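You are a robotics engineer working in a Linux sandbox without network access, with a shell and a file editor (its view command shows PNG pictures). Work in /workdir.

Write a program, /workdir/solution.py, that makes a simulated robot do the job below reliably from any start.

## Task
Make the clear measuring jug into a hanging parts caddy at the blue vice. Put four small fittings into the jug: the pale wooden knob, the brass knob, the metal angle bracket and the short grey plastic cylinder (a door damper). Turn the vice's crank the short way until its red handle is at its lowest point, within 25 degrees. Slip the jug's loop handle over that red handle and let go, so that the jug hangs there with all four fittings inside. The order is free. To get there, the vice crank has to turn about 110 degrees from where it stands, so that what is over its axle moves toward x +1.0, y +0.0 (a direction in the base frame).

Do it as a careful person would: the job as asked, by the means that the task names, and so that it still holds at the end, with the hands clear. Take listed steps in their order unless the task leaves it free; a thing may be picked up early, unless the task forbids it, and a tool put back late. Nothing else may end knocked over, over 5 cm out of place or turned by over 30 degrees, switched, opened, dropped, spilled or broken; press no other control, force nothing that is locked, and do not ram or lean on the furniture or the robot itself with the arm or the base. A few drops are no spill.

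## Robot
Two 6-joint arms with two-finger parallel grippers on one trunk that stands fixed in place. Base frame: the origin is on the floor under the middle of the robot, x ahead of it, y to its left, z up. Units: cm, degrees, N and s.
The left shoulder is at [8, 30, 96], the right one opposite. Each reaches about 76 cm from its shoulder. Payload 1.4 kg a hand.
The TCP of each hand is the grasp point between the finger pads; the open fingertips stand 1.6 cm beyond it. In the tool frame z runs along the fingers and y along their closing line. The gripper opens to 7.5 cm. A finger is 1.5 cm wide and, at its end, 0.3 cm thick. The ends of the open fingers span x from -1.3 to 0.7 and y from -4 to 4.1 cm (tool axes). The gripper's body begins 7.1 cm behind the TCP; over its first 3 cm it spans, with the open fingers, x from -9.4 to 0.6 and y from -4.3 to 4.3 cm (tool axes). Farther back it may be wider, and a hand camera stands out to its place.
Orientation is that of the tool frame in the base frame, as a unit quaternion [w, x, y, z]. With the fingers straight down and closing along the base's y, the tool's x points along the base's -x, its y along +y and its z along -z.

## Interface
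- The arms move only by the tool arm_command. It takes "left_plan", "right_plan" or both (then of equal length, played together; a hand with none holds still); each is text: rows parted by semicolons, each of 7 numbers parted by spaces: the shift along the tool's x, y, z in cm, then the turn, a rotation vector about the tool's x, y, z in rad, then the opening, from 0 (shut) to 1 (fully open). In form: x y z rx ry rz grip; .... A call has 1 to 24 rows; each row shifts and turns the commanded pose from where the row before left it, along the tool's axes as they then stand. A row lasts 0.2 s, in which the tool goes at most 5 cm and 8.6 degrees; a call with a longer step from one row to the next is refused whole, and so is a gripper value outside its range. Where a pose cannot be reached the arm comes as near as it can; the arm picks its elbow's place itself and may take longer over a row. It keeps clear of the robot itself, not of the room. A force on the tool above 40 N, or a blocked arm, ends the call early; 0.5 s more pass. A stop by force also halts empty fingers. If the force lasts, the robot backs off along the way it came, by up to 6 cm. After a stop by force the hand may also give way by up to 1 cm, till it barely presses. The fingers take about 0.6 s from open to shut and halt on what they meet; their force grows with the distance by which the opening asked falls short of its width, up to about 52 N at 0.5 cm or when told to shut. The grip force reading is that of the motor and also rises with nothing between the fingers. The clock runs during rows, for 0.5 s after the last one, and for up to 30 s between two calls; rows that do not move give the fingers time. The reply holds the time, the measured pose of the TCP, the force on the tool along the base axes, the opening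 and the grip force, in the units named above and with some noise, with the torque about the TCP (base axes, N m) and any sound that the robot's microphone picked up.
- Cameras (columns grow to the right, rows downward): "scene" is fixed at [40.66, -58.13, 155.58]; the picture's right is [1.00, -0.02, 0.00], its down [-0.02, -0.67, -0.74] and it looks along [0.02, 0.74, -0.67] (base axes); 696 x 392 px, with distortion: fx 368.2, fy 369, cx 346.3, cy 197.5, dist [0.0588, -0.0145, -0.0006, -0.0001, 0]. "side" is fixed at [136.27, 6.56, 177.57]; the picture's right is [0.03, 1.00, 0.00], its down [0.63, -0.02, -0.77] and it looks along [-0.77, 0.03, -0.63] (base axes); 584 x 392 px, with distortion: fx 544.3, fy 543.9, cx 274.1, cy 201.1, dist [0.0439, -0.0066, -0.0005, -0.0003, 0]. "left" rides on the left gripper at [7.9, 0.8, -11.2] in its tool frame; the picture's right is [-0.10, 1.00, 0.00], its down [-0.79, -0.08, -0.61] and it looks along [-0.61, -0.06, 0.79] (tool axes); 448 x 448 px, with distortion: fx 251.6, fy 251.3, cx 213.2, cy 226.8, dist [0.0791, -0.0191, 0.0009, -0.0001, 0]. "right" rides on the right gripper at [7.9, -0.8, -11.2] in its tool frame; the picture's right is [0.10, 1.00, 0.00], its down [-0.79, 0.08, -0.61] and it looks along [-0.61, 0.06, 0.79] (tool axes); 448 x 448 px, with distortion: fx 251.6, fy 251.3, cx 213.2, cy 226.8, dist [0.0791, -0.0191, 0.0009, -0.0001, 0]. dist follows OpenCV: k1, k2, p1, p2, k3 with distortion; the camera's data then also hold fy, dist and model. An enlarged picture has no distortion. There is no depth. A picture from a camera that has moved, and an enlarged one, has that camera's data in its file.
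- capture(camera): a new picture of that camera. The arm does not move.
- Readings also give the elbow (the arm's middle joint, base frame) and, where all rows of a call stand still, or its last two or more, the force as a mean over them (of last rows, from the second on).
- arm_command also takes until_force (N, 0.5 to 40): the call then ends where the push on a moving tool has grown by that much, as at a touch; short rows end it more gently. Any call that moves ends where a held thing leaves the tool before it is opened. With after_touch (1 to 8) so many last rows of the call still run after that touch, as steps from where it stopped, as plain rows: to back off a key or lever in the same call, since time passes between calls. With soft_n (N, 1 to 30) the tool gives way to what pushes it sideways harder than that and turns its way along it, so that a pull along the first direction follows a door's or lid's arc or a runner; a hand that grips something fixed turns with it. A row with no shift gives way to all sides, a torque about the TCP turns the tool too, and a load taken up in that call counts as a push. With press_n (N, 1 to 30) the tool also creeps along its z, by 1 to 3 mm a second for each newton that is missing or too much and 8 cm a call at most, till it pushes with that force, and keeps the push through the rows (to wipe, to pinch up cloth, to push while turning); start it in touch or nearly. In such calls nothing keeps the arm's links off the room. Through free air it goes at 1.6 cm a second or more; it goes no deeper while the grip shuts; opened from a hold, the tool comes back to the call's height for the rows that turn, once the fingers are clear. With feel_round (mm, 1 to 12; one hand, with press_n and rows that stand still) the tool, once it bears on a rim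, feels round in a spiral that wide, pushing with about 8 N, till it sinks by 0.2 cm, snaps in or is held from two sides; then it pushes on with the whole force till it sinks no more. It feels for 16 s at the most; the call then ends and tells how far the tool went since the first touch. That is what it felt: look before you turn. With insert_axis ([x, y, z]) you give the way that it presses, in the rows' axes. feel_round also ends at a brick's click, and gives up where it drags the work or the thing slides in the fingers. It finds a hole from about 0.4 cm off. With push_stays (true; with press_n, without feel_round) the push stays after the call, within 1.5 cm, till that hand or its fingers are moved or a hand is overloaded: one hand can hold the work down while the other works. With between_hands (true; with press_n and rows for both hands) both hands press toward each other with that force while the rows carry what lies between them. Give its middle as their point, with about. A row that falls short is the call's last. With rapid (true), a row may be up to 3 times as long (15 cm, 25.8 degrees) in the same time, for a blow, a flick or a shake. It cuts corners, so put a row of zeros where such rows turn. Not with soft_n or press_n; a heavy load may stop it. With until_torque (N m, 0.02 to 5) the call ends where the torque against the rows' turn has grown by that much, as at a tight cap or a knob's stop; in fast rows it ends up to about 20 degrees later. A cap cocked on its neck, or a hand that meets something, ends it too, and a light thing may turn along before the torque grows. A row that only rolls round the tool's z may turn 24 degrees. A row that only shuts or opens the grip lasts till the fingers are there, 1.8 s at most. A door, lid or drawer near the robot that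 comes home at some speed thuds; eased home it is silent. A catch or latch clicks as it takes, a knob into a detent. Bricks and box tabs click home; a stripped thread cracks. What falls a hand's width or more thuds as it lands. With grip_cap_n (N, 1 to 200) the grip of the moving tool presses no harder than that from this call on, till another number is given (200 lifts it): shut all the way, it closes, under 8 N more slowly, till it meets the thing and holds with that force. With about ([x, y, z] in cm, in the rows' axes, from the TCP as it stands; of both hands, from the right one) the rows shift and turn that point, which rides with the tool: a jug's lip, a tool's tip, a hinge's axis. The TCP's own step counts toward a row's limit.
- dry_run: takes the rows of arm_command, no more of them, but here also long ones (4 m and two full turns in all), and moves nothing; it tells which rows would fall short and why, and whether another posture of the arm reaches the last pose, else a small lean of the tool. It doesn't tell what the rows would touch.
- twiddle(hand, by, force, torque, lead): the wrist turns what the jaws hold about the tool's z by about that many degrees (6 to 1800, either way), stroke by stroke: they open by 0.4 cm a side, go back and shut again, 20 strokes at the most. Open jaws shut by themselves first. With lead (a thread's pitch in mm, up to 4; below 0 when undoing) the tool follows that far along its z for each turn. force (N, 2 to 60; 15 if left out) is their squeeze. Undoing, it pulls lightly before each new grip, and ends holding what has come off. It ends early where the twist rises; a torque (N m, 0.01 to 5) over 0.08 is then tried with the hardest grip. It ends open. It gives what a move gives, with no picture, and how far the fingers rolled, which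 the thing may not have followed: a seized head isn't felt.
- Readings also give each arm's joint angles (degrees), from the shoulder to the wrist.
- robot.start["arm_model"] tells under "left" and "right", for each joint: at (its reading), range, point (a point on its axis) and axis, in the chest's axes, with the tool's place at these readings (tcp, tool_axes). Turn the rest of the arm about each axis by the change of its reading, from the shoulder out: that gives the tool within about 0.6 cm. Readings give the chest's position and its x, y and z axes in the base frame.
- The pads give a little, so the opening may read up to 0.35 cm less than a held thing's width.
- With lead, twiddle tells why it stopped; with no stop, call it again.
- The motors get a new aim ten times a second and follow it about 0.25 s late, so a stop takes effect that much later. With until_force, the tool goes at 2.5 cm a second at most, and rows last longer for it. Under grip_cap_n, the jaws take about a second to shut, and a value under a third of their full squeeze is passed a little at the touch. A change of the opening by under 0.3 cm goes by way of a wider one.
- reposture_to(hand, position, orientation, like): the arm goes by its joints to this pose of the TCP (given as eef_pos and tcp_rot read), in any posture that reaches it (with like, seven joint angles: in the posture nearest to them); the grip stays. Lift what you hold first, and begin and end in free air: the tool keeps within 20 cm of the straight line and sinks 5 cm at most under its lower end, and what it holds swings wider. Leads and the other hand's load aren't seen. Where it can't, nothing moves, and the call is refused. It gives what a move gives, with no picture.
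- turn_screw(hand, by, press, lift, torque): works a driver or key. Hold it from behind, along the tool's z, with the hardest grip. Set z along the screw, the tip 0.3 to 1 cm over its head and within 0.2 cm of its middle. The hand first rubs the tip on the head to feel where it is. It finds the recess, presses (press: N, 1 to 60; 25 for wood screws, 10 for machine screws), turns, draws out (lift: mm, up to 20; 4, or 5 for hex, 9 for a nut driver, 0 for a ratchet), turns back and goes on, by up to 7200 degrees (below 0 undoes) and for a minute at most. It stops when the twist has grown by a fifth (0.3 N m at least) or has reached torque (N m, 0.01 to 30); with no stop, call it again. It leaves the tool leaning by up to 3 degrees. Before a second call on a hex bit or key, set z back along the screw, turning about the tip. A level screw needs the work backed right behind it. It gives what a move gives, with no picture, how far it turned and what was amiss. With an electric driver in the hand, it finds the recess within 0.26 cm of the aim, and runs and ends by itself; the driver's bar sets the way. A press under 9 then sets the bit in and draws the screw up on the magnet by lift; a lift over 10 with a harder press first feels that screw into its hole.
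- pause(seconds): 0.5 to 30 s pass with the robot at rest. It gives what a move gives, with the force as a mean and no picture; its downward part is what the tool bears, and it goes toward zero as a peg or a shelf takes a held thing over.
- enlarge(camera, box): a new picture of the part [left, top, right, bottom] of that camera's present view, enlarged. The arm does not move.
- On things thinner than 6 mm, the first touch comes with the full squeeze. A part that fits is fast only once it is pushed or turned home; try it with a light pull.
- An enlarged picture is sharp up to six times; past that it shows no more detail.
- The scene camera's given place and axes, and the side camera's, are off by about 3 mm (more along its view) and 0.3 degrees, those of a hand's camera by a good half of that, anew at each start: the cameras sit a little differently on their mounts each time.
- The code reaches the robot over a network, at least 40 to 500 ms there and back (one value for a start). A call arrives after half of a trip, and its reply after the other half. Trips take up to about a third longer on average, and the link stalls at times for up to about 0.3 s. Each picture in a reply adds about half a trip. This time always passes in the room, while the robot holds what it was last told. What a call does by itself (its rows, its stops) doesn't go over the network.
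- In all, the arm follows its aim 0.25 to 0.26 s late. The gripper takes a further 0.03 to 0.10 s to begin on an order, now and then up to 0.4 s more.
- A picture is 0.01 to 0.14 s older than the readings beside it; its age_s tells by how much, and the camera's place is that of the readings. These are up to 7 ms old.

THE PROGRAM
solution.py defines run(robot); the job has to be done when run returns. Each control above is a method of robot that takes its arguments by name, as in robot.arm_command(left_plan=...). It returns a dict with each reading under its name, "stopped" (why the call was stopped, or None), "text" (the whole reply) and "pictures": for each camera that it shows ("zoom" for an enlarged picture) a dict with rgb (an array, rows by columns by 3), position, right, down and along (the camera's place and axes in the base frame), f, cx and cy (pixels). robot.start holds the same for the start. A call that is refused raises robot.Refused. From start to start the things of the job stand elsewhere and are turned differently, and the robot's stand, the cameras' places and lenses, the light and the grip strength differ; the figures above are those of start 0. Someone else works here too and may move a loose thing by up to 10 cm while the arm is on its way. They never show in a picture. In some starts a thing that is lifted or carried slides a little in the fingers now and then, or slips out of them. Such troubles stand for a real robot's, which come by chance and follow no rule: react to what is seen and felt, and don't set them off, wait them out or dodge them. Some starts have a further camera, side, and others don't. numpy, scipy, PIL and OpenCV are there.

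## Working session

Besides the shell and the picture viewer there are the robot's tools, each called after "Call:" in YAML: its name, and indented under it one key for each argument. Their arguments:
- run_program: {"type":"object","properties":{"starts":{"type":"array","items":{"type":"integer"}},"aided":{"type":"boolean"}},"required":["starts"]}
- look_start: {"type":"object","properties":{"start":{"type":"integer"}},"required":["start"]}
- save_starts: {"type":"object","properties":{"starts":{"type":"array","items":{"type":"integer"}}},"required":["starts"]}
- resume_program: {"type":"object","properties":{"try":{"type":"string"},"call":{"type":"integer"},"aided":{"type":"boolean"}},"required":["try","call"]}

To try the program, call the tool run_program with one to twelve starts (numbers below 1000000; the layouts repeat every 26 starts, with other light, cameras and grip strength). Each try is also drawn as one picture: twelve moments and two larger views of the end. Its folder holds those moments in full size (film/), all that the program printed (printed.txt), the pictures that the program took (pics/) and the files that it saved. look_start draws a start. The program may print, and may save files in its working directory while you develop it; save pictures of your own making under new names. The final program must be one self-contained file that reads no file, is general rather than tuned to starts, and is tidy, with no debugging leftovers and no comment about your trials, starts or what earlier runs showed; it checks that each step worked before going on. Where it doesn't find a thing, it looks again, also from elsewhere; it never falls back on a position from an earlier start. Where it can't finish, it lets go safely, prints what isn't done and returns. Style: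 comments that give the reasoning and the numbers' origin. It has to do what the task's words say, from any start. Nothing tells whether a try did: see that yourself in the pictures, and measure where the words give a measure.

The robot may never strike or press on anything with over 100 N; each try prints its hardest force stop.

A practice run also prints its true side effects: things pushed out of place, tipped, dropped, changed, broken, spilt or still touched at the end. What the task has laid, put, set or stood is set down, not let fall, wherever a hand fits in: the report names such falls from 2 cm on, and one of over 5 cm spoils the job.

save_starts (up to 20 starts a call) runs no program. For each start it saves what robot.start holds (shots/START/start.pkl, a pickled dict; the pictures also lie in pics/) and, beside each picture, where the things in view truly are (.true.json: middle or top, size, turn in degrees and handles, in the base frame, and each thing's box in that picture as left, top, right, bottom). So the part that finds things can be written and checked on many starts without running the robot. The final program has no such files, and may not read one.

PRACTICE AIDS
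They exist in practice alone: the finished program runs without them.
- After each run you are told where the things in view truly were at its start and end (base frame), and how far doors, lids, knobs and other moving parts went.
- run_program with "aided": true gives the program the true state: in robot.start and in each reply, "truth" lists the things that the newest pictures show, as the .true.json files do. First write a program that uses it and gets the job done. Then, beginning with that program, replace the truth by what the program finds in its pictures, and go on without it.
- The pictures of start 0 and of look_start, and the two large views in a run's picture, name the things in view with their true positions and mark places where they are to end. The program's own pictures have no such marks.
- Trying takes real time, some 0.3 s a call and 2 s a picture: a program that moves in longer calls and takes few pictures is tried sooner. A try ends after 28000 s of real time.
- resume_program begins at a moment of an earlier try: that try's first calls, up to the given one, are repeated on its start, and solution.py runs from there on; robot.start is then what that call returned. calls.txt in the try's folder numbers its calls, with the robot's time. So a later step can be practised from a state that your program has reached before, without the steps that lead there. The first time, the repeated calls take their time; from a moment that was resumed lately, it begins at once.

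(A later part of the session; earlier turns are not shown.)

```bash
cd /workdir && cat src/e_arm.py src/z_log.py
```

```text
# ---------------------------------------------------------------- moving an arm

# The joints are soft (N m per radian) and stop short of their aim by their
# friction (degrees), which grows with the hand's lever about them (per cm).
# All were read off the gap between command and reading.
STIFFNESS = np.array([80, 80, 80, 10, 10, 10])
FRICTION = np.array([0.2, 0.1, 0.1, 0.28, 0.3, 0.27])
FRICTION_RISE = np.array([0, 0.017, 0.015, 0.025, 0.025, 0])
HAND_CENTRE = np.array([-3, 0, -10])
# Spread of what the readings may be off by: the joints' zeros, the arm's place,
# and the camera's place and aim on its mount (the task gives those two).
ERROR_SPREAD = np.r_[[1.8] * 6, [1.0] * 3, [0.17] * 3, [0.2] * 3]
# What these errors leave unexplained in a single picture's camera pose.
PICTURE_SPREAD = np.diag(np.r_[[0.12] * 3, [0.2] * 3] ** 2)
TRAVEL_GAP = 3.0                        # clearance on the way between places
LEAST_LEEWAY = 2.5                      # to a joint's limit: about what its zero may be off by
JOINT_WEIGHTS = np.array([1, 1, 1, 0.6, 0.6, 0.4])      # how far a degree of each moves the hand
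BRISK, GENTLE = 3.0, 0.8                # cm a row; a row lasts 0.2 s
NO_LOAD = np.zeros((0, 4))


class Stopped(Trouble):
    """A move ended early, on a force or because the load left the fingers."""


class Arm:
    """One arm with its camera. Joint angles and poses here are true ones."""

    def __init__(self, robot, name):
        self.robot, self.name = robot, name
        self.side = 1 if name == "left" else -1
        self.base = EYE                 # the robot's base in the bench frame, once that is found
        self.errors, self.spread = np.zeros(15), np.diag(ERROR_SPREAD ** 2)
        self.calibrated = False
        self.reply = robot.start
        self.command = self.reading()
        self.drag = np.zeros(6)         # how far each joint's command leads it against friction
        self.opening = FULL_OPENING
        self.load = NO_LOAD             # balls of what it holds, in the tool frame
        self.mass, self.mass_centre = 0.0, np.zeros(3)
        picture = robot.start["pictures"][name]
        self.mount = inv(self.reading()) @ camera_pose(picture)
        self.frame = picture["rgb"].shape[1::-1]

    def reading(self):
        w, *xyz = self.reply[self.name + "_tcp_rot"]
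        pose = shift(*self.reply[self.name + "_eef_pos"])
        pose[:3, :3] = Rotation.from_quat([*xyz, w]).as_matrix()
        return pose

    def width(self):
        return self.reply[self.name + "_opening"]

    def joints(self):
        return backward(self.reading(), self.side) + self.errors[:6]

    def root(self):
        return self.base @ shift(*self.errors[6:9])

    def shoulder(self):
        return spot(self.root() @ shift(6, 30 * self.side, 96))

    def tool(self, joints=None):
        return self.root() @ forward(self.joints() if joints is None else joints, self.side)[-1]

    def solve(self, tool):
        return backward(inv(self.root()) @ tool, self.side)

    def balls(self, joints, opening=None, load=None):
        """Centres and radii of balls that fill forearm, hand and load."""
        elbow, link, wrist, tool = (self.root() @ f for f in forward(joints, self.side))
        parts = np.linspace(0, 1, 6)[:, None]
        forearm = spot(elbow)[..., None, :] * (1 - parts) + spot(link)[..., None, :] * parts
        own = np.r_[hand_balls(self.opening if opening is None else opening),
                    self.load if load is None else load]
        # The wrist's motor stands out ahead of it by 10 cm.
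        motor = carry(link, np.array([[3, 0, -3], [5.5, 0, -7], [8, 0, -7]]))
        centres = [forearm, motor, spot(wrist)[..., None, :], carry(tool, own[:, :3])]
        return np.concatenate(centres, -2), np.r_[[4.5] * 6, [4.0] * 4, own[:, 3]]

    def gap(self, joints, obstacles, opening=None, load=None):
        """Clearance from the obstacles, and of the camera from its own forearm."""
        centres, radii = self.balls(joints, opening, load)
        camera = spot(self.tool(joints) @ self.mount)[..., None, :]
        return np.minimum(clearance(centres, radii, obstacles),
                          length(centres[..., :6, :] - camera).min(-1) - 6.5)

    def assess(self, tools, obstacles, opening=None, load=None):
        """Joint leeway and clearance for tool poses (n x stages x 4 x 4), the worst stage's."""
        joints = self.solve(tools)
        free = leeway(joints).min(-1)
        gap = np.full(len(tools), -FAR)
        reached = np.nonzero(free > LEAST_LEEWAY)[0]
        for first in range(0, len(reached), 300):
            some = reached[first:first + 300]
            gap[some] = self.gap(joints[some], obstacles, opening, load).min(-1)
        return free, gap

    def as_obstacles(self, tool=None):
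        """This arm as the other one has to see it, now or at another tool pose."""
        centres, radii = self.balls(self.joints() if tool is None else self.solve(tool))
        shells = centres[:, None] + radii[:, None, None] * COMPASS
        shoulder = self.shoulder() + 6 * COMPASS
        groups = [np.r_[shells[0], shoulder], shells[:6], shells[5:]]
        return [Solid(group.reshape(-1, 3).round(1)) for group in groups]

    def as_screens(self, tool):
        """What of this arm can hide things from a camera, with the tool at a pose."""
        hand = [Solid(carry(tool, part)) for part in hand_parts(self.width())]
        return hand + self.as_obstacles(tool)[:2]

    def send(self, commands):
        """Command poses, as read, in calls of 24 rows at the most."""
        for first in range(0, len(commands), 24):
            rows, last = [], self.command
            for pose in commands[first:first + 24]:
                step = amount(inv(last) @ pose)
                row = [*step[:3], *np.radians(step[3:]), self.opening / FULL_OPENING]
                rows.append(" ".join(f"{value:.5f}" for value in row))
                last = pose
            try:
                self.reply = self.robot.arm_command(**{self.name + "_plan": ";".join(rows)})
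            except self.robot.Refused as refusal:
                raise Trouble(f"the {self.name} arm refused a move: {refusal}") from None
            self.command = last
            if self.reply["stopped"]:
                self.command, self.drag = self.reading(), np.zeros(6)
                if self.width() < 0.1:
                    self.hold()
                raise Stopped(f"the {self.name} arm stopped: {self.reply['stopped']}")

    def levers(self, joints, point):
        """How far a point of the hand sinks (cm) for each radian of each joint."""
        probes = joints[..., None, :] + np.r_[np.zeros((1, 6)), 0.1 * np.eye(6)]
        height = spot(self.tool(probes) @ shift(*point))[..., Z]
        return (height[..., :1] - height[..., 1:]) / math.radians(0.1)

    def sag(self, joints):
        """Degrees by which each kg of load pulls the joints from their command."""
        return np.degrees(9.81 * self.levers(joints, self.mass_centre) / 100 / STIFFNESS)

    def friction(self, joints):
        return FRICTION + FRICTION_RISE * np.abs(self.levers(joints, HAND_CENTRE)) * (1 + self.mass)

    def strain(self):
        """Degrees by which the joints stand short of their command."""
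        return backward(self.command, self.side) - backward(self.reading(), self.side)

    def weigh(self):
        """The mass that the hand bears, from how far the joints sag after a move."""
        sag, trust = self.sag(self.joints()), 1 / self.friction(self.joints()) ** 2
        return float(-(trust * sag * (self.strain() - self.drag)).sum() / (trust * sag ** 2).sum())

    def follow(self, path, speed):
        """Run through joint angles that begin where the arm is, easing in and out."""
        knots = np.arange(len(path))
        fine = np.stack([np.interp(np.linspace(0, knots[-1], 200), knots, q)
                         for q in np.transpose(path)], 1)
        # Each joint's command leads it against friction, on the side that it last moved to.
        drags = [self.drag]
        for step, friction in zip(np.diff(fine, axis=0), self.friction(fine)):
            drags.append((drags[-1] + 1.5 * step).clip(-friction, friction))
        aims = fine - self.errors[:6] + drags - self.mass * self.sag(fine)
        # Fade the standing command out, so that the move starts without a jump.
        aims += (backward(self.command, self.side) - aims[0]) * np.linspace(1, 0, len(fine))[:, None]
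        poses = forward(aims, self.side)[-1]
        steps = inv(poses[:-1]) @ poses[1:]
        turns = np.degrees(Rotation.from_matrix(steps[:, :3, :3]).magnitude())
        rows = np.maximum(length(spot(steps)) / speed, turns / min(7.5, 3 * speed))
        rows = np.r_[0, np.cumsum(rows + 1e-9)]
        count = math.ceil(rows[-1]) + 2
        pace = np.cumsum(np.minimum(np.arange(1, count + 1), np.arange(count, 0, -1)).clip(0, 3))
        marks = np.interp(pace / pace[-1] * rows[-1], rows, np.arange(len(poses)))
        whole = marks.astype(int).clip(0, len(poses) - 2)
        self.drag = drags[-1]
        self.send([between(poses[i], poses[i + 1], m - i) for i, m in zip(whole, marks)])

    def slide(self, goal, speed=GENTLE):
        """Move the tool on a straight line."""
        start = self.tool()
        path = self.solve(np.array([between(start, goal, p) for p in np.linspace(0, 1, 12)]))
        if leeway(path[1:]).min() < -2:
            raise Trouble(f"the {self.name} arm cannot reach there")
        self.follow(path, speed)

    def nudge(self, goal):
        """A short move that keeps the lead which the command has now; returns the miss."""
        joints, aim = self.joints(), self.solve(goal)
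        if leeway(aim) < -2:
            raise Trouble(f"the {self.name} arm cannot reach there")
        short, friction = aim - joints, self.friction(joints)
        # A joint that has to turn back must first be led across its friction.
        held = np.sign(short) * (self.strain() + self.mass * self.sag(joints))
        slack = (0.8 * friction - held).clip(0, 1.6 * friction) * (short / 0.15).clip(-1, 1)
        self.drag = (self.drag + slack).clip(-friction, friction)
        step = amount(inv(self.tool()) @ goal)
        rows = 2 + math.ceil(max(length(step[:3]) / 0.5, length(step[3:]) / 2))
        parts = (1 - np.cos(np.linspace(0, np.pi, rows + 1)[1:, None])) / 2
        self.send(forward(backward(self.command, self.side) + parts * (short + slack), self.side)[-1])
        return length(spot(goal) - spot(self.tool()))

    def settle(self, goal, tolerance=0.15):
        """Lead the command on until the soft joints have brought the tool to the goal."""
        for _ in range(4):
            distance, angle = apart(self.tool(), goal)
            if distance < tolerance and angle < 1.2:
                break
            self.nudge(goal)

    def grip(self, opening):
        self.opening = opening
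        self.send([self.command] * 3)

    def hold(self, load=NO_LOAD, mass=0.0):
        """Note what the hand now holds: balls in the tool frame, and its mass."""
        self.load, self.mass = load, mass
        self.mass_centre = load[:, :3].mean(0) if len(load) else np.zeros(3)

    def detours(self, ends, count):
        """Random joint angles about the way between two postures."""
        line = np.array([between(*self.tool(ends), part) for part in np.linspace(0, 1, 11)])
        step, scatter = RANDOM.integers(-2, 13, count).clip(0, 10), RANDOM.uniform(0, 1, (count, 1))
        # Half of them scatter the joints, half the tool's place with its lean kept.
        bent = RANDOM.normal(np.linspace(*ends, 11)[step], scatter * [20, 30, 30, 25, 15, 15])
        *offset, yaw = (scatter * RANDOM.normal([-4, 0, 8, 0], [16, 16, 14, 30], (count, 4))).T
        at = shift(*spot(line[step]).T)
        joints = np.r_[bent, self.solve(at @ shift(*offset) @ turn(Z, yaw) @ inv(at) @ line[step])]
        return RANDOM.permutation(joints[leeway(joints) > 4])

    def route(self, goal, obstacles, allowed=None):
        """Joint-space corners of a free way to goal (joint angles), by trees grown from both ends."""
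        ends = np.array([self.joints(), goal])
        end_spots, end_gaps = spot(self.tool(ends)), self.gap(ends, obstacles)

        def free(joints):
            # Close to the ends the way may be as tight as the ends are themselves.
            tools = self.tool(joints)
            need = (end_gaps - 0.3 + 0.2 * cdist(spot(tools), end_spots)).min(1)
            fine = self.gap(joints, obstacles) >= need.clip(None, TRAVEL_GAP)
            return fine & allowed(tools) if allowed else fine

        def free_part(a, b):
            steps = np.linspace(a, b, int(np.abs(b - a).max() / 1.5) + 3)[1:]
            return np.argmin(np.r_[free(steps), False]) / len(steps)

        def grow(tree, target):
            """Add a branch toward target; returns it and whether it got there."""
            way = tree[length((np.array([way[-1] for way in tree]) - target) * JOINT_WEIGHTS).argmin()]
            part = free_part(way[-1], target)
            if part > 0:
                way = way + [way[-1] + (target - way[-1]) * (1 if part == 1 else 0.7 * part)]
                tree.append(way)
            return way, part == 1

        def shortened(way):
            for _ in range(3):
                for i in range(len(way) - 2, 0, -1):
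                    before, after = way[i - 1], way[i + 1]
                    nearer = (before + after + 4 * way[i]) / 6
                    if free_part(before, after) == 1:
                        del way[i]
                    elif free_part(before, nearer) == 1 and free_part(nearer, after) == 1:
                        way[i] = nearer
            return way

        if free_part(*ends) == 1:
            return ends
        targets, trees = self.detours(ends, 1500), [[[end]] for end in ends]
        for turn_number, target in enumerate(targets[free(targets)][:600]):
            first = turn_number % 2
            ways = {first: grow(trees[first], target)[0]}
            ways[1 - first], met = grow(trees[1 - first], ways[first][-1])
            if met:
                return shortened(ways[0] + ways[1][-2::-1])
        raise Trouble(f"the {self.name} arm has no free way")

    def travel(self, goal, obstacles, speed=BRISK, allowed=None):
        if leeway(self.solve(goal)) < -2:
            raise Trouble(f"the {self.name} arm cannot reach there")
        for corner in self.route(self.solve(goal), obstacles, allowed)[1:]:
            self.follow([self.joints(), corner], speed)

    def camera(self, read, errors):
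        """True camera pose for a camera pose as read."""
        joints = backward(read @ inv(self.mount), self.side) + errors[:6]
        tool = self.base @ shift(*errors[6:9]) @ forward(joints, self.side)[-1]
        return tool @ self.mount @ motion(errors[9:])

    def look(self):
        """A picture from this hand; the vice in it, if any, refines the calibration."""
        self.send([self.command])       # lets the arm come to rest, and renews the readings
        picture = self.robot.enlarge(camera=self.name, box=[0, 0, *self.frame])["pictures"]["zoom"]
        read = camera_pose(picture)
        view = View(picture, self.camera(read, self.errors))
        tool = view.camera @ inv(self.mount)
        parts = hand_parts(self.width()) + [self.load[:, :3]] * (len(self.load) > 0)
        view.free[view.cover([carry(tool, part) for part in parts], 5)] = 0
        self.calibrate(view, read)
        return view

    def calibrate(self, view, read):
        """Kalman update of the reading errors from where the vice shows in a view."""
        guess = view.camera
        slope = derivative(lambda e: amount(inv(guess) @ self.camera(read, e)), self.errors)
        spread = slope @ self.spread @ slope.T + PICTURE_SPREAD
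        points, ways = vice_edges(view.eye)
        if view.sees(points).sum() < 60:
            return

        def place(x):
            # To shift the camera by x is to shift the vice the other way.
            return guess @ inv(motion(x)) @ inv(guess)

        x, information, quality = align([view], vice_edges, place, spread, (8, 6, 4, 3, 3))
        if quality < 0.75:
            # It may be farther off: try aims within 8 degrees and fit from the best few.
            steps = np.arange(-8, 8.1, 1)
            aims = np.stack(grid([0], [0], [0], steps, steps, steps[2:-2:2]), 1)
            poses = guess @ turn(Z, -aims[:, 5]) @ turn(Y, -aims[:, 4]) @ turn(X, -aims[:, 3])
            merit = view.evidence(carry(poses @ inv(guess), points[::2]),
                                  view.normals(points[::2], ways[::2]), 3)
            fits = [align([view], vice_edges, place, spread, (14, 10, 8, 6, 4, 3, 3), start)
                    for start in aims[np.argsort(-merit)[:12:3]]]
            x, information, quality = max(fits + [(x, information, quality)], key=lambda f: f[2])
        self.quality = quality
        if quality < 0.6 or x @ inv(spread) @ x > 40:
            return
        view.camera = guess @ motion(x)
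        view.calibrated = self.calibrated = True
        # The fit has weighed picture against prediction; this passes it on to the errors.
        gain = self.spread @ slope.T @ inv(spread)
        self.errors = self.errors + gain @ x
        self.spread = self.spread - gain @ (spread - inv(inv(spread) + information)) @ gain.T

    def viewpoint(self, targets, obstacles, screens, distance, steep, unlike=(), across=(0, 0, 0)):
        """A tool pose from which the camera sees the most of targets (points).

        Steep is the range of elevations, unlike holds earlier eyes to keep away
        from, and across is a direction that should not point at the camera.
        """
        middle, count = targets.mean(0), 12000
        elevation = RANDOM.uniform(*steep, count)
        cameras = (shift(*middle) @ turn(Z, RANDOM.uniform(0, 360, count)) @ turn(Y, 90 + elevation)
                   @ shift(z=-distance * RANDOM.uniform(0.85, 1.25, count))
                   @ turn(Z, RANDOM.uniform(0, 360, count))
                   # The fingers fill the picture's lower half, so aim with the upper one.
                   @ turn(X, -RANDOM.uniform(10, 26, count)) @ turn(Y, RANDOM.uniform(-15, 15, count)))
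        tools = cameras @ inv(self.mount)
        usable = np.nonzero(leeway(self.solve(tools)) > 8)[0][:500]
        usable = usable[self.gap(self.solve(tools[usable]), obstacles) > TRAVEL_GAP]
        if not len(usable):
            raise Trouble(f"the {self.name} hand has nowhere to look from")
        cameras, tools = cameras[usable], tools[usable]
        local = carry(inv(cameras), targets)
        right, down = np.moveaxis(local[..., :2] / local[..., 2:].clip(1), -1, 0)
        # The picture spans 0.8 either way; the fingertips stand at -0.14.
        shown = (np.abs(right) < 0.76) & (down > -0.8) & (down < -0.14 + 0.5 * right ** 2)
        shown &= ~hidden(targets, spot(cameras)[:, None], screens)
        merit = 4 * shown.mean(1) - length(self.solve(tools) - self.joints()) / 300
        sides = unit(spot(cameras) - middle)
        merit -= 3 * (sides @ across) ** 2
        for eye in unlike:
            merit += 2 * length(sides - unit(eye - middle)).clip(None, 0.5)
        return tools[merit.argmax()]


import pickle,time,traceback
np.set_printoptions(precision=2,suppress=True,linewidth=170)
class Logged:
    def __init__(s,robot):
        s._r=robot;s.start=robot.start;s.Refused=robot.Refused;s.log=[];s.truth={};s.t=0;s.note(robot.start)
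        s.log.append(dict(call='start',kw={},r=robot.start))
    def note(s,r):
        seen={};s.t=r.get('t',s.t)
        for t in r.get('truth') or []: seen.setdefault(t['name'],[]).append(t)
        s.truth.update(seen)
    def __getattr__(s,name):
        def call(**kw):
            r=getattr(s._r,name)(**kw);s.log.append(dict(call=name,kw=kw,r=r));s.note(r)
            if r.get('stopped'): say('STOP',r['stopped'])
            return r
        return call
    def mark(s,tag,**kw): s.log.append(dict(call='mark',tag=tag,t=s.t,**kw))
    def save(s): pickle.dump(s.log,open('log.pkl','wb'))
LINES=[]
def say(*a):
    LINES.append('%3.0f '%R.t+' '.join('%.2f'%x if isinstance(x,(float,np.floating)) else str(x) for x in a))
def tbench():
    c=R.truth['vice crank'][0];return shift(*c['pivot'][:2],86)@turn(Z,heading(np.array(c['axis']))-90)
def tjug():
    j=R.truth['measuring jug'][0];c=np.array(j['centre']);h=np.array(j['handles'][0])-c
    rot=turn(Z,heading(h))@turn(Y,-(math.degrees(math.asin(h[2]/length(h)))-5.3)) if j['tilt']>2 else turn(Z,j['yaw'])
    return inv(tbench())@shift(*c)@rot@shift(-1.5,0,-7.25)
def jerr(P,at=EYE):
    return '' if P is None or not R.truth else 'err '+str(amount(inv(tjug()@at)@P@at).round(1))
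def pack(v): return dict(camera=v.camera.copy(),free=np.packbits(v.free),i=v.index,calibrated=v.calibrated)
def wrapf(owner,name,after):
    f=getattr(owner,name) if owner else globals()[name]
    def g(*a,**k):
        before=[pack(x) for x in a if isinstance(x,View)] or [pack(x) for x in (a[0] if isinstance(a[0],list) else [])]
        r=f(*a,**k);after(r,before,*a,**k);return r
    setattr(owner,name,g) if owner else globals().update({name:g})
_vi=View.__init__
def vi(s,p,c):
    _vi(s,p,c);s.index=max(i for i,l in enumerate(R.log) if l['call'] in('enlarge','start'))
View.__init__=vi
_hi=HazeView.__init__
def hi(s,v): _hi(s,v);globals().update(LAST=s)
HazeView.__init__=hi
_look=Arm.look
def look(self):
    self.quality=-1;before=self.tool();v=_look(self)
    R.mark('look',arm=self.name,camera=v.camera,errors=self.errors.copy(),quality=self.quality,width=self.width(),tool=self.tool())
    say(' look',self.name[0],'q',self.quality,v.calibrated,'moved',*apart(before,self.tool()),'eye',v.eye.round());return v
Arm.look=look
def tj(): return tjug() if R.truth else None
wrapf(None,'locate_jug',lambda r,b,v:(R.mark('locate_jug',views=b,result=r,true=tj()),say('locate_jug',np.array(LAST.note),r[1],'' if r[0] is None else (spot(r[0])[:2].round(1),round(heading(r[0][:3,0]))),jerr(r[0]))))
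wrapf(None,'relocate_jug',lambda r,b,v,P:(R.mark('relocate_jug',views=b,result=r,believed=P,true=tj()),say('relocate_jug',LAST.note[0],None if r is None else np.array(apart(r,P)),jerr(r))))
wrapf(None,'track_jug',lambda r,b,v,P,pv,sc:(R.mark('track_jug',views=b,result=r,believed=P,pivot=pv,screens=[s.points for s in sc],true=tj(),crank=JOB.crank),say('track_jug',len(v),track_jug.note[0],None if r is None else amount(inv(P@shift(*PEG_SLOT))@r@shift(*PEG_SLOT)).round(1),jerr(r,shift(*PEG_SLOT)))))
wrapf(None,'crank_angle',lambda r,b,v,near=None:(R.mark('crank_angle',views=b,result=r,near=near),say('crank',r,'q',getattr(v,'quality',-1),(v.eye-spot(b[0]['camera'])).round(2),R.truth['vice crank'][0]['now'] if R.truth else '')))
wrapf(None,'locate_fittings',lambda r,b,v,w,J,t,l:(R.mark('locate_fittings',views=b,wanted=w,jug=J,taken=t,result={n:f.pose for n,f in r.items()}),say('fittings',*[f'{n[:3]}{RESTS[n].index(f.rest)} {f.share:.2f} {spot(f.pose)[:2].round(1)}' for n,f in r.items()])))
wrapf(None,'fit_fitting',lambda r,b,v,rest,m,rad:rad<2 and (R.mark('fit_fitting',views=b,middle=m,result=r,rest=[(n,rs.index(rest)) for n,rs in RESTS.items() if rest in rs][0]),say('close fit',r[1],(spot(r[0])-m)[:2])))
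wrapf(Job,'take',lambda r,b,s,arm,*a:say('took',arm.name,arm.width(),'mass',arm.weigh()))
wrapf(Job,'put_in',lambda r,b,s,arm,n,w:say('PUT IN',n))
wrapf(Job,'set_down',lambda r,b,s,arm,p:say('set down',spot(p)))
wrapf(Job,'slip_on',lambda r,b,s,arm,p:say('slip_on',r,'tilt',slant(p[0]),arm.width()))
wrapf(Job,'lower_onto_peg',lambda r,b,s,arm,p:say('lowered',r,arm.weigh()))
wrapf(Job,'bring',lambda r,b,s,arm,p:say('brought',arm.width(),'mass',arm.weigh(),amount(inv(p)@arm.tool()@inv(s.grasp))))
wrapf(Job,'plan_jug',lambda r,b,s,h=True:say('plan',r[0].name,round(heading(spot(r[1]))),round(180-slant(r[1])),None if r[2] is None else spot(r[2])))
wrapf(Arm,'nudge',lambda r,b,s,g:s.mass and g[1,3]<5 and say('  nudge',(spot(s.tool())-spot(g))))
wrapf(Job,'__init__',lambda r,b,s,robot,arms,bench:(globals().update(JOB=s),R.mark('bench',bench=bench),R.truth and say('bench err',amount(inv(tbench())@bench))))
_run=run;_print=print
def print(*a): say(*a);_print('%.0f'%R.t,*a)
def run(robot):
    global R
    R=Logged(robot);t0=time.time()
    try: _run(R)
    except Exception: LINES.append(traceback.format_exc());_print(LINES[-1][-600:])
    finally:
        R.save();open('trace.txt','w').write('\n'.join(LINES)+'\nreal s %d\n'%(time.time()-t0))
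```

```bash
cd /workdir && cat src/c_view.py src/d1_vice.py src/d2_things.py
```

```text
# ---------------------------------------------------------------- pictures

DIRECTIONS = 16                         # edge directions told apart in a coarse search
CHANCE = 0.45                           # an edge less sure than this speaks against a fit


def camera_pose(picture):
    """Where the picture says that it was taken from, in the base frame."""
    pose = shift(*picture["position"])
    axes = np.array([picture["right"], picture["down"], picture["along"]]).T
    pose[:3, :3] = Rotation.from_matrix(axes).as_matrix()
    return pose


class View:
    """An undistorted picture with the place of its camera."""

    FAINTEST = 0.03                     # a smaller step in tone may be grain

    def __init__(self, picture, camera):
        self.camera, self.focal = camera, picture["f"]
        self.centre = np.array([picture["cx"], picture["cy"]])
        self.rgb = cv2.GaussianBlur(picture["rgb"].astype(np.float32), (0, 0), 0.8)
        red, green, blue = cv2.split(self.rgb)
        total = red + green + blue + 30
        # Log brightness and two colour ratios: steps in these hardly depend on the light.
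        self.tones = np.dstack([np.log(total), 2.5 * (red - blue) / total,
                                2.5 * (2 * green - red - blue) / total])
        self.free = np.zeros(total.shape, np.uint8)
        self.free[3:-3, 3:-3] = 1
        self.ridges = {}
        self.calibrated = False

    @property
    def eye(self):
        return spot(self.camera)

    def pixels(self, points):
        local = (points - self.eye) @ self.camera[:3, :3]
        return self.centre + self.focal * local[..., :2] / local[..., 2:].clip(0.5)

    def scale(self, point):
        """Pixels per cm at a point."""
        return self.focal / max((point - self.eye) @ self.camera[:3, Z], 5)

    def slack(self, point, play):
        """Whole pixels that make up play cm at a point."""
        return int(np.clip(round(play * self.scale(point)), 1, 8))

    def reaches(self, point, *plays):
        """Search ranges in pixels for edges that may lie so many cm off."""
        return [int(np.clip(round(play * self.scale(point)), 3, 20)) for play in plays]

    def cover(self, bodies, margin):
        """Mask of the pixels that convex bodies (each as points) take up."""
        mask = np.zeros_like(self.free)
        for points in bodies:
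            corners = self.pixels(points).clip(-9000, 9000).round().astype(np.int32)
            cv2.fillConvexPoly(mask, cv2.convexHull(corners), 1)
        return cv2.dilate(mask, np.ones((2 * margin + 1,) * 2)) > 0

    def cells(self, pixels):
        """Index of the nearest pixels; what lies outside goes to the border, which is not free."""
        rows, columns = self.free.shape
        whole = (pixels + 0.5).astype(np.int32)
        return whole[..., 1].clip(0, rows - 1), whole[..., 0].clip(0, columns - 1)

    def sees(self, points):
        return self.free[self.cells(self.pixels(points))] > 0

    def normals(self, points, ways):
        """Picture directions across edges that run through points along ways."""
        run = unit(self.pixels(points + 0.01 * ways) - self.pixels(points))
        return np.stack([-run[..., 1], run[..., 0]], -1)

    def contrast(self, step):
        return length(step)

    def edge_maps(self, slack):
        """For each direction, how sure an edge within slack pixels is, from 0 to 1."""
        if slack not in self.ridges:
            gx, gy = (np.atleast_3d(cv2.Sobel(self.tones, -1, *order, scale=0.25))
                      for order in ((1, 0), (0, 1)))
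            grain = max(2.5 * np.median(length(gx)), self.FAINTEST)
            disc = cv2.getStructuringElement(cv2.MORPH_ELLIPSE, (2 * slack + 1,) * 2)
            maps = []
            for angle in np.arange(DIRECTIONS) * 2 * np.pi / DIRECTIONS:
                c, s = math.cos(angle), math.sin(angle)
                step = (self.contrast(gx * c + gy * s) - 1.5 * length(gy * c - gx * s)).clip(0) ** 2
                sure = cv2.dilate(step / (step + grain ** 2), disc)
                maps.append(cv2.GaussianBlur(sure, (0, 0), 0.4 + slack / 2))
            self.ridges[slack] = np.array(maps)
        return self.ridges[slack]

    def evidence(self, points, normals, slack):
        """How strongly the picture speaks for edges (... x n x 3); what it can't show counts 0."""
        cells = self.cells(self.pixels(points))
        direction = np.round(heading(normals) * DIRECTIONS / 360).astype(int) % DIRECTIONS
        return ((self.edge_maps(slack)[(direction, *cells)] - CHANCE) * self.free[cells]).sum(-1)

    def merits(self, edges, poses, slack):
        """Evidence for a model at poses that are all much like the middle one."""
        pose = poses[len(poses) // 2]
        points, ways = edges(spot(inv(pose) @ self.camera))
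        return self.evidence(carry(poses, points), self.normals(carry(pose, points), rotate(pose, ways)),
                             slack)

    def nearest_edges(self, pixels, normals, reach):
        """Offset to the best edge along each normal, and a weight for its strength."""
        offsets = np.arange(-reach - 1, reach + 2)
        line = pixels[:, None] + offsets[:, None] * normals[:, None]
        sideways = (normals[:, ::-1] * [1, -1])[:, None]
        profile = sum(cv2.remap(self.tones, (line + k * sideways).astype(np.float32), None,
                                cv2.INTER_LINEAR, borderMode=cv2.BORDER_REPLICATE)
                      for k in (-1.5, 0, 1.5)) / 3
        step = self.contrast(np.atleast_3d(profile[:, 2:] - profile[:, :-2])) / self.FAINTEST
        before, step, after, offsets = step[:, :-2], step[:, 1:-1], step[:, 2:], offsets[2:-2]
        peak = step * ((step >= before) & (step >= after))
        merit = peak / (peak + 4) * np.exp(-(offsets / reach) ** 2)
        best = np.arange(len(pixels)), merit.argmax(1)
        bend = np.minimum(before + after - 2 * step, -1e-6)[best]
        fraction = ((before - after)[best] / (2 * bend)).clip(-0.5, 0.5)
        return offsets[best[1]] + fraction, ((peak[best] - 1) / 3).clip(0, 1)


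class HazeView(View):
    """A view in which only the edges of clear plastic count.

    Each layer of it lightens the darkest colour of what lies behind, so an
    edge has to rise toward the thing. That tells faint edges from wood grain.
    """

    FAINTEST = 0.015

    def __init__(self, view):
        vars(self).update(vars(view), tones=np.log(view.rgb.min(-1) + 10), ridges={})

    def contrast(self, step):
        return step[..., 0].clip(0)


class GreyView(View):
    """A view of clear plastic against any ground.

    Before the pale floor it may lighten or darken, but it always takes some of
    the warm colour out; an edge that gets warmer toward the thing is not its own.
    """

    FAINTEST = 0.012

    def __init__(self, view):
        red, _, blue = cv2.split(np.log(view.rgb + 10))
        vars(self).update(vars(view), tones=np.dstack([0.6 * view.tones[..., 0], 1.5 * (blue - red)]),
                          ridges={})

    def contrast(self, step):
        lighter, cooler = step[..., 0], step[..., 1]
        return (np.hypot(lighter, cooler.clip(0)) + 1.5 * cooler.clip(None, 0)).clip(0)


def align(views, edges, place, spread, reaches, start=None):
    """Fit a model's edges to those in the views.

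    edges(eye) gives the model's edges in its own frame, place(x) its pose for
    the unknowns x, and spread their covariance about zero. The search range in
    pixels narrows through reaches. Returns x, the information that the pictures
    gave on it, and the share of the edges in sight that were met.
    """
    x = np.zeros(len(spread)) if start is None else np.array(start, float)
    prior = inv(spread)
    for reach in reaches:
        pose, matches = place(x), []
        for view in views:
            own, ways = edges(spot(inv(pose) @ view.camera))
            shown = view.sees(carry(pose, own))
            if shown.sum() > 8:
                points, ways = carry(pose, own[shown]), rotate(pose, ways[shown])
                pixels, normals = view.pixels(points), view.normals(points, ways)
                offsets, weights = view.nearest_edges(pixels, normals, reach)
                targets = pixels + offsets[:, None] * normals
                matches.append((view, own[shown], targets, normals, weights))
        if not matches:
            return x, np.zeros_like(prior), 0.0

        def misses(x):
            return np.concatenate([((view.pixels(carry(place(x), own)) - targets) * normals).sum(1)
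                                   for view, own, targets, normals, _ in matches])

        strength = np.concatenate([match[-1] for match in matches])
        noise, slope = max(reach / 4, 0.7), derivative(misses, x)
        for _ in range(4):
            miss = misses(x)
            # Neighbouring points share their errors, so eight count as one.
            weight = strength / (noise ** 2 + miss ** 2) / 8
            information = slope.T @ (slope * weight[:, None])
            x = x - np.linalg.solve(information + prior, slope.T @ (weight * miss) + prior @ x)
    return x, information, float(np.mean(strength * (np.abs(misses(x)) < 0.4 * reach)))


def unhidden(edges, pose, screens):
    """The edges of a model near pose, less those behind screens."""
    def seen(eye):
        points, ways = edges(eye)
        free = ~hidden(carry(pose, points), spot(pose @ shift(*eye)), screens)
        return points[free], ways[free]
    return seen


def vice_edges(eye):
    """Edges of the vice without its crank, and of the bench corner under it."""
    points, ways = outline(VICE + BOLTS + [BENCH_TOP], eye, 0.6)
    near = (points[:, X] < BENCH_BACK) & (points[:, Y] < 50)
    return points[near], ways[near]


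# ---------------------------------------------------------------- finding the vice

def blueness(view):
    return (-view.tones[..., 1] / 0.3).clip(0, 1)


def redness(view):
    """The peg is as poor in green as in blue, unlike the wood around it."""
    return ((-view.tones[..., 2] - 0.25) / 0.3).clip(0, 1)


def peg_points(angle):
    """Points along the peg's axis (... x 6 x 3)."""
    return peg_spot(np.asarray(angle)[..., None], np.linspace(PEG_TIP + 0.8, PEG_ROOT - 0.8, 6))


def vice_guesses(view):
    """Places in the base frame where a blue body with a red peg fits the picture, best first."""
    inside = np.concatenate([(s.points[::len(s.points) // 8] + 0.6 * s.points.mean(0)) / 1.6
                             for s in VICE[:4]])
    around = chain([[-12, 0, 0], [-12, 30, 0], [12, 30, 0], [12, 0, 0]], 4)
    x, y, yaw = grid(np.arange(25, 95, 2), np.arange(-60, 70, 2), np.arange(0, 360, 15))
    poses = shift(z=BENCH_HEIGHT) @ stand(x, y, yaw)

    def mean(picture, points):
        smooth = cv2.GaussianBlur(picture * view.free, (0, 0), view.focal / 200)
        return smooth[view.cells(view.pixels(carry(poses, points)))].mean(1)

    merit = (mean(blueness(view), inside) - mean(blueness(view), around)
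             + mean(redness(view), peg_points(CRANK_START)))
    guesses = []
    for _ in range(4):
        best = merit.argmax()
        guesses.append(poses[best])
        merit[(np.hypot(x - x[best], y - y[best]) < 8) & (np.abs(wrap(yaw - yaw[best])) < 50)] = -9
    return guesses


def fit_vice(view, guess):
    """Refine a guess at the vice's pose on its edges; returns the pose and the fit's quality."""
    steps, fits = np.arange(-5, 5.1, 0.4), []
    x, y = grid(steps, steps)
    for yaw in range(-18, 19, 4):
        pose = guess @ shift(y=12) @ turn(Z, yaw) @ shift(y=-12)
        poses = pose @ shift(x, y)
        merit = view.merits(vice_edges, poses, view.slack(spot(guess), 0.3))
        fits.append((merit.max(), poses[merit.argmax()]))
    coarse = max(fits, key=lambda fit: fit[0])[1]

    def place(x):
        return coarse @ stand(*x[:3]) @ shift(z=x[3])

    x, _, quality = align([view], vice_edges, place, np.diag([1, 1, 4, 0.3]) ** 2, (10, 8, 6, 4, 3))
    return place(x), quality


def enlarged(robot, camera, middle=None, radius=None, wide=None):
    """Picture of a camera's whole view, or of a ball that the view wide shows."""
    rows, columns = robot.start["pictures"][camera]["rgb"].shape[:2]
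    size = np.array([columns, rows])
    low, high = np.zeros(2), size
    if wide is not None:
        # An enlarged picture keeps the camera's shape and gains nothing past six times.
        half = size * np.clip(radius * wide.scale(middle) / rows, 1 / 12, 1 / 2)
        centre = wide.pixels(middle).clip(half, size - half)
        low, high = centre - half, centre + half
    return robot.enlarge(camera=camera, box=[int(v) for v in (*low, *high)])["pictures"]["zoom"]


def find_vice(robot, camera):
    """The bench frame in the base frame, or None if this camera does not show the vice."""
    picture = enlarged(robot, camera)
    wide = View(picture, camera_pose(picture))
    best, best_quality = None, 0.45
    for guess in vice_guesses(wide):
        picture = enlarged(robot, camera, spot(guess @ shift(0, 10, 5)), 20, wide)
        pose, quality = fit_vice(View(picture, camera_pose(picture)), guess)
        if quality > best_quality:
            best, best_quality = pose, quality
        if quality > 0.65:
            break
    return best


def find_bench(robot, arms):
    """The bench frame, from the first camera that shows the vice; None if none does."""
    for cameras in (("scene", "side"), ("scene", "side", "right", "left")):
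        for camera in cameras:
            bench = find_vice(robot, camera) if camera in robot.start["pictures"] else None
            if bench is not None:
                return bench
        # A hand may hide the vice. Straight up is free, and from there the hands see it too.
        for arm in arms:
            if arm.tool()[Z, 3] < BENCH_HEIGHT + 15:
                arm.slide(shift(z=20) @ arm.tool() @ turn(Y, 35), 2.0)
    return None


def crank_angle(view, near=None):
    """The crank's angle as a view shows it, or None; the view is then made true at the crank."""
    if near is None:
        angles = np.arange(CRANK_START - 40, 270, 3)
        points = peg_points(angles)
        red = cv2.GaussianBlur(redness(view) * view.free, (0, 0), 0.4 * view.scale(points[0, 0]))
        red = red[view.cells(view.pixels(points))].mean(1)
        if red.max() < 0.4:
            return None
        near = angles[red.argmax()]
    parts = [Solid(part) for part in CRANK_PARTS]
    edges = unhidden(lambda eye: outline(parts, eye, 0.25), crank_pose(near), VICE)
    x, information, quality = align(
        [view], edges, lambda x: shift(*x[:3]) @ crank_pose(near + x[3]), np.diag([0.25] * 3 + [6]) ** 2,
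        view.reaches(spot(crank_pose(0)), 0.9, 0.6, 0.4, 0.25, 0.2))
    view.quality = quality
    if quality < 0.5 or information[3, 3] < 0.3:
        return None
    view.camera = shift(*-x[:3]) @ view.camera
    return near + x[3]
# ---------------------------------------------------------------- finding the jug

BALL = np.concatenate([lathe(Z, (math.cos(a), math.sin(a)), sides=12) for a in np.linspace(-1.3, 1.3, 7)])
SECTION = HANDLE_DEPTH / 2 * BALL + np.sign(BALL.round(3)) * [0, (HANDLE_WIDTH - HANDLE_DEPTH) / 2, 0]
HANDLE_PARTS = [Solid(np.r_[a + SECTION, b + SECTION]) for a, b in zip(HANDLE, HANDLE[1:])]


def circle(angles, radius, height):
    """Points and directions on a circle round the z axis."""
    frames = turn(Z, angles)
    return spot(frames @ shift(radius, 0, height)), frames[..., :3, Y]


def wall_edges(eyes):
    """Rim, the foot's near side and both flanks of the jug, for eyes (... x 3) in its frame."""
    cone = JUG_FOOT + (JUG_RIM - JUG_FOOT) * eyes[..., Z:] / JUG_HEIGHT
    flank = np.degrees(np.arccos((cone / length(eyes[..., :2])[..., None]).clip(-0.9, 0.9)))
    heights = np.r_[np.full(48, JUG_HEIGHT), np.zeros(20), np.repeat(np.linspace(0.6, 13.4, 18), 2)]
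    angles = np.concatenate([np.arange(48) * 7.5 + 0 * flank, np.linspace(-1, 1, 20) * flank,
                             np.tile([1, -1], 18) * flank], -1)
    points, ways = circle(heading(eyes)[..., None] + angles, jug_radius(heights), heights)
    ways[..., 68:, :] = unit(points[..., 68:, :] - [0, 0, -JUG_FOOT * JUG_HEIGHT / (JUG_RIM - JUG_FOOT)])
    inward = np.where(heights[:, None] == JUG_HEIGHT, [0, 0, -1], [0, 0, 2] - points * [1, 1, 0])
    return points, clockwise(points, ways, eyes[..., None, :], inward)


def handle_edges(eye):
    """Edges that tell how the jug is turned: those of the handle and the spout's lip."""
    points, ways = outline(HANDLE_PARTS, eye, 0.5)
    outside = length(points[:, :2]) > JUG_RIM + 0.2
    lip = circle(180 + SPOUT[:, 0], JUG_RIM + SPOUT[:, 1], JUG_HEIGHT)[0]
    along = clockwise(lip, unit(np.gradient(lip, axis=0)), eye, [0.4, 0, -1])
    return np.r_[points[outside], lip], np.r_[ways[outside], along]


def jug_edges(eye):
    points, ways = wall_edges(eye)
    plain = (np.abs(heading(points)) < 180 - SPOUT[-1, 0]) | (points[:, Z] < JUG_HEIGHT - 4)
    return tuple(np.r_[a[plain], b] for a, b in zip((points, ways), handle_edges(eye)))


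def fit_standing_jug(view, place):
    """Pose and quality of the fit to a jug that stands near place; the camera's height may be off."""
    def pose(x):
        return place @ stand(*x[:3]) @ shift(z=x[3])

    reaches = view.reaches(spot(place @ shift(z=JUG_HEIGHT)), 0.7, 0.5, 0.3, 0.25)
    x, _, quality = align([view], jug_edges, pose, np.diag([0.6, 0.6, 4, 0.3]) ** 2, reaches)
    return place @ stand(*x[:3]), quality


def locate_jug(view):
    """The standing jug's pose, or None; and whether the view settles which way its handle points."""
    view = HazeView(view)
    places = shift(*grid(np.arange(BENCH_FRONT + 2, BENCH_BACK - 3, 0.5), np.arange(14, BENCH_WALL - 4, 0.5)))
    points, ways = wall_edges(view.eye - spot(places))
    points = carry(places, points)
    slack = view.slack(points.mean((0, 1)), 0.25)
    place = places[view.evidence(points, view.normals(points, ways), slack).argmax()]
    x = align([view], wall_edges, lambda x: place @ shift(*x), np.diag([0.6, 0.6]) ** 2, (8, 5, 4))[0]
    yaws = np.arange(0, 360, 4)
    poses = place @ stand(*x, yaws)
    merit = np.array([view.merits(handle_edges, pose[None], slack)[0] for pose in poses])
    rival = merit[np.abs(wrap(yaws - yaws[merit.argmax()])) > 20].max()
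    pose, quality = fit_standing_jug(view, poses[merit.argmax()])
    shown = view.sees(carry(pose, jug_edges(spot(inv(pose) @ view.camera))[0])).mean()
    view.note = (quality, shown, merit.max(), rival)
    if quality < 0.5 or shown < 0.45:
        return None, False
    return pose, merit.max() > max(rival, 2) + 7


def relocate_jug(view, believed):
    """The pose of a jug that stands within 1.5 cm of where it is believed to, or None."""
    view, steps = HazeView(view), np.linspace(-1.5, 1.5, 13)
    places = shift(*grid(steps, steps, [-0.4, 0, 0.4])) @ believed
    slack = view.slack(spot(believed @ shift(z=JUG_HEIGHT)), 0.2)
    best = places[view.merits(jug_edges, places, slack).argmax()]
    pose, quality = fit_standing_jug(view, best @ shift(z=-best[Z, 3]))
    view.note = (quality,)
    return pose if quality > 0.45 else None


def track_jug(views, believed, pivot, screens):
    """The pose of a jug that is held or hung at pivot and may have swung about it, or None."""
    views, spread = [GreyView(view) for view in views], np.array([0.5, 0.5, 0.5, 7, 10, 7])

    def place(x):
        x = np.moveaxis(x, -1, 0)
        return pivot @ shift(*x[:3]) @ turn(X, x[3]) @ turn(Y, x[4]) @ turn(Z, x[5]) @ inv(pivot) @ believed

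    # Each round tries variations of the best poses of the one before, and asks for a closer fit.
    best, trials = np.zeros(6), RANDOM.normal(0, spread, (5000, 6))
    for play, scatter in ((0.5, 0.3), (0.35, 0.2), (0.25, 0.1), (0.15, 0)):
        edges, poses = unhidden(jug_edges, place(best), screens), place(trials)
        merit = -((trials / spread) ** 2).sum(1)
        for view in views:
            points, ways = edges(spot(inv(place(best)) @ view.camera))
            points, ways = carry(poses, points), rotate(poses, ways)
            merit += view.evidence(points, view.normals(points, ways), view.slack(spot(believed), play))
        top = trials[np.argsort(-merit)[:30]]
        best, trials = top[0], np.r_[top, RANDOM.normal(top, scatter * spread, (50, 30, 6)).reshape(-1, 6)]
    edges = unhidden(jug_edges, place(best), screens)
    x, _, quality = align(views, edges, place, np.diag(spread ** 2), (6, 5, 4, 3, 3), best)
    track_jug.note = (quality,)
    return place(x) if quality > 0.42 else None


# ---------------------------------------------------------------- finding the fittings

def busy_spots(view, jug):
    """Places on the bench where a view shows more than its plain top, busiest first."""
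    xs, ys = np.arange(BENCH_FRONT, BENCH_BACK, 0.5), np.arange(BENCH_END, BENCH_WALL, 0.5)
    points = np.stack(grid(xs, ys, [0.7]), 1)
    top = box(BENCH_FRONT + 0.5, BENCH_BACK, BENCH_END + 0.5, BENCH_WALL, 0, 0)
    screens = [s.points for s in VICE] + [carry(jug, s.points) for s in HANDLE_PARTS]
    screens.append(carry(jug, lathe(Z, (JUG_FOOT, 0), (JUG_RIM, JUG_HEIGHT))))
    plain = view.cover([top], 0) & ~view.cover(screens, 3) & (view.free > 0)
    steps = [length(cv2.Sobel(view.tones, -1, *order, scale=0.25)) for order in ((1, 0), (0, 1))]
    busy = cv2.blur((np.hypot(*steps) - 0.05).clip(0, 0.15) * plain, (5, 5))
    busy = busy[view.cells(view.pixels(points))] * view.sees(points)
    busy = cv2.GaussianBlur(busy.reshape(len(xs), -1), (0, 0), 2.5).ravel()
    # From farther than 45 cm a fitting takes up too few pixels to be told.
    busy[length(points - view.eye) > 45] = 0
    spots = []
    while len(spots) < 10 and busy.max() > 0.003:
        spots.append(points[busy.argmax()])
        busy[length(points - spots[-1]) < 3.5] = 0
    return spots


def fit_fitting(view, rest, middle, radius):
    """The best pose of a resting shape near a point, and the share of its outline that is met."""
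    def whole(eye):
        return outline(rest.solids, eye, 0.25)

    steps, fits = np.arange(-radius, radius + 0.1, 0.3), []
    places = shift(*grid(middle[X] + steps, middle[Y] + steps))
    for yaw in range(0, rest.symmetry, 10):
        poses = places @ turn(Z, yaw)
        edges = unhidden(whole, poses[len(poses) // 2], VICE[:4])
        merit = view.merits(edges, poses, view.slack(middle, 0.15))
        fits.append((merit.max(), poses[merit.argmax()]))
    coarse = max(fits, key=lambda fit: fit[0])[1]
    edges, eye = unhidden(whole, coarse, VICE[:4]), spot(inv(coarse) @ view.camera)
    x, _, quality = align([view], edges, lambda x: coarse @ stand(*x), np.diag([0.4, 0.4, 8]) ** 2,
                          view.reaches(middle, 0.5, 0.35, 0.25, 0.2))
    shown = view.sees(carry(coarse, edges(eye)[0])).sum() / len(whole(eye)[0])
    return coarse @ stand(*x), quality * min(shown + 0.15, 1)


def locate_fittings(view, wanted, jug, taken, least):
    """The wanted fittings of whose outline a view shows least, away from the taken places."""
    found, taken = {}, list(taken)

    def vacant(point):
        return (length(point - spot(jug)) > JUG_FOOT + 0.5
                and all(length((point - other)[:2]) > 2.2 for other in taken))

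    def possible(rest, pose):
        # Its footprint, at half the height of the vice's base, must be clear of the vice.
        points = carry(pose, np.r_[rest.balls[:, :3], [[0, 0, 0]]]) * [1, 1, 0] + [0, 0, 0.85]
        on_bench = pose[X, 3] > BENCH_FRONT and pose[Y, 3] > BENCH_END
        return on_bench and vacant(spot(pose)) and min(s.distance(points).min() for s in VICE) > -0.5

    spots = busy_spots(view, jug)
    for kinds in (slice(0, 1), slice(1, None)):
        rests = {rest for name in wanted if name not in found for rest in RESTS[name][kinds]}
        fits = [(*fit_fitting(view, rest, middle, 2.4), rest)
                for middle in spots if vacant(middle) for rest in rests]
        for pose, share, rest in sorted(fits, key=lambda fit: -fit[1]):
            names = [name for name in wanted if name not in found and rest in RESTS[name]]
            if share > least and names and possible(rest, pose):
                found[names[0]] = Fitting(names[0], rest, pose)
                found[names[0]].share = share
                taken.append(spot(pose))
    return found
```

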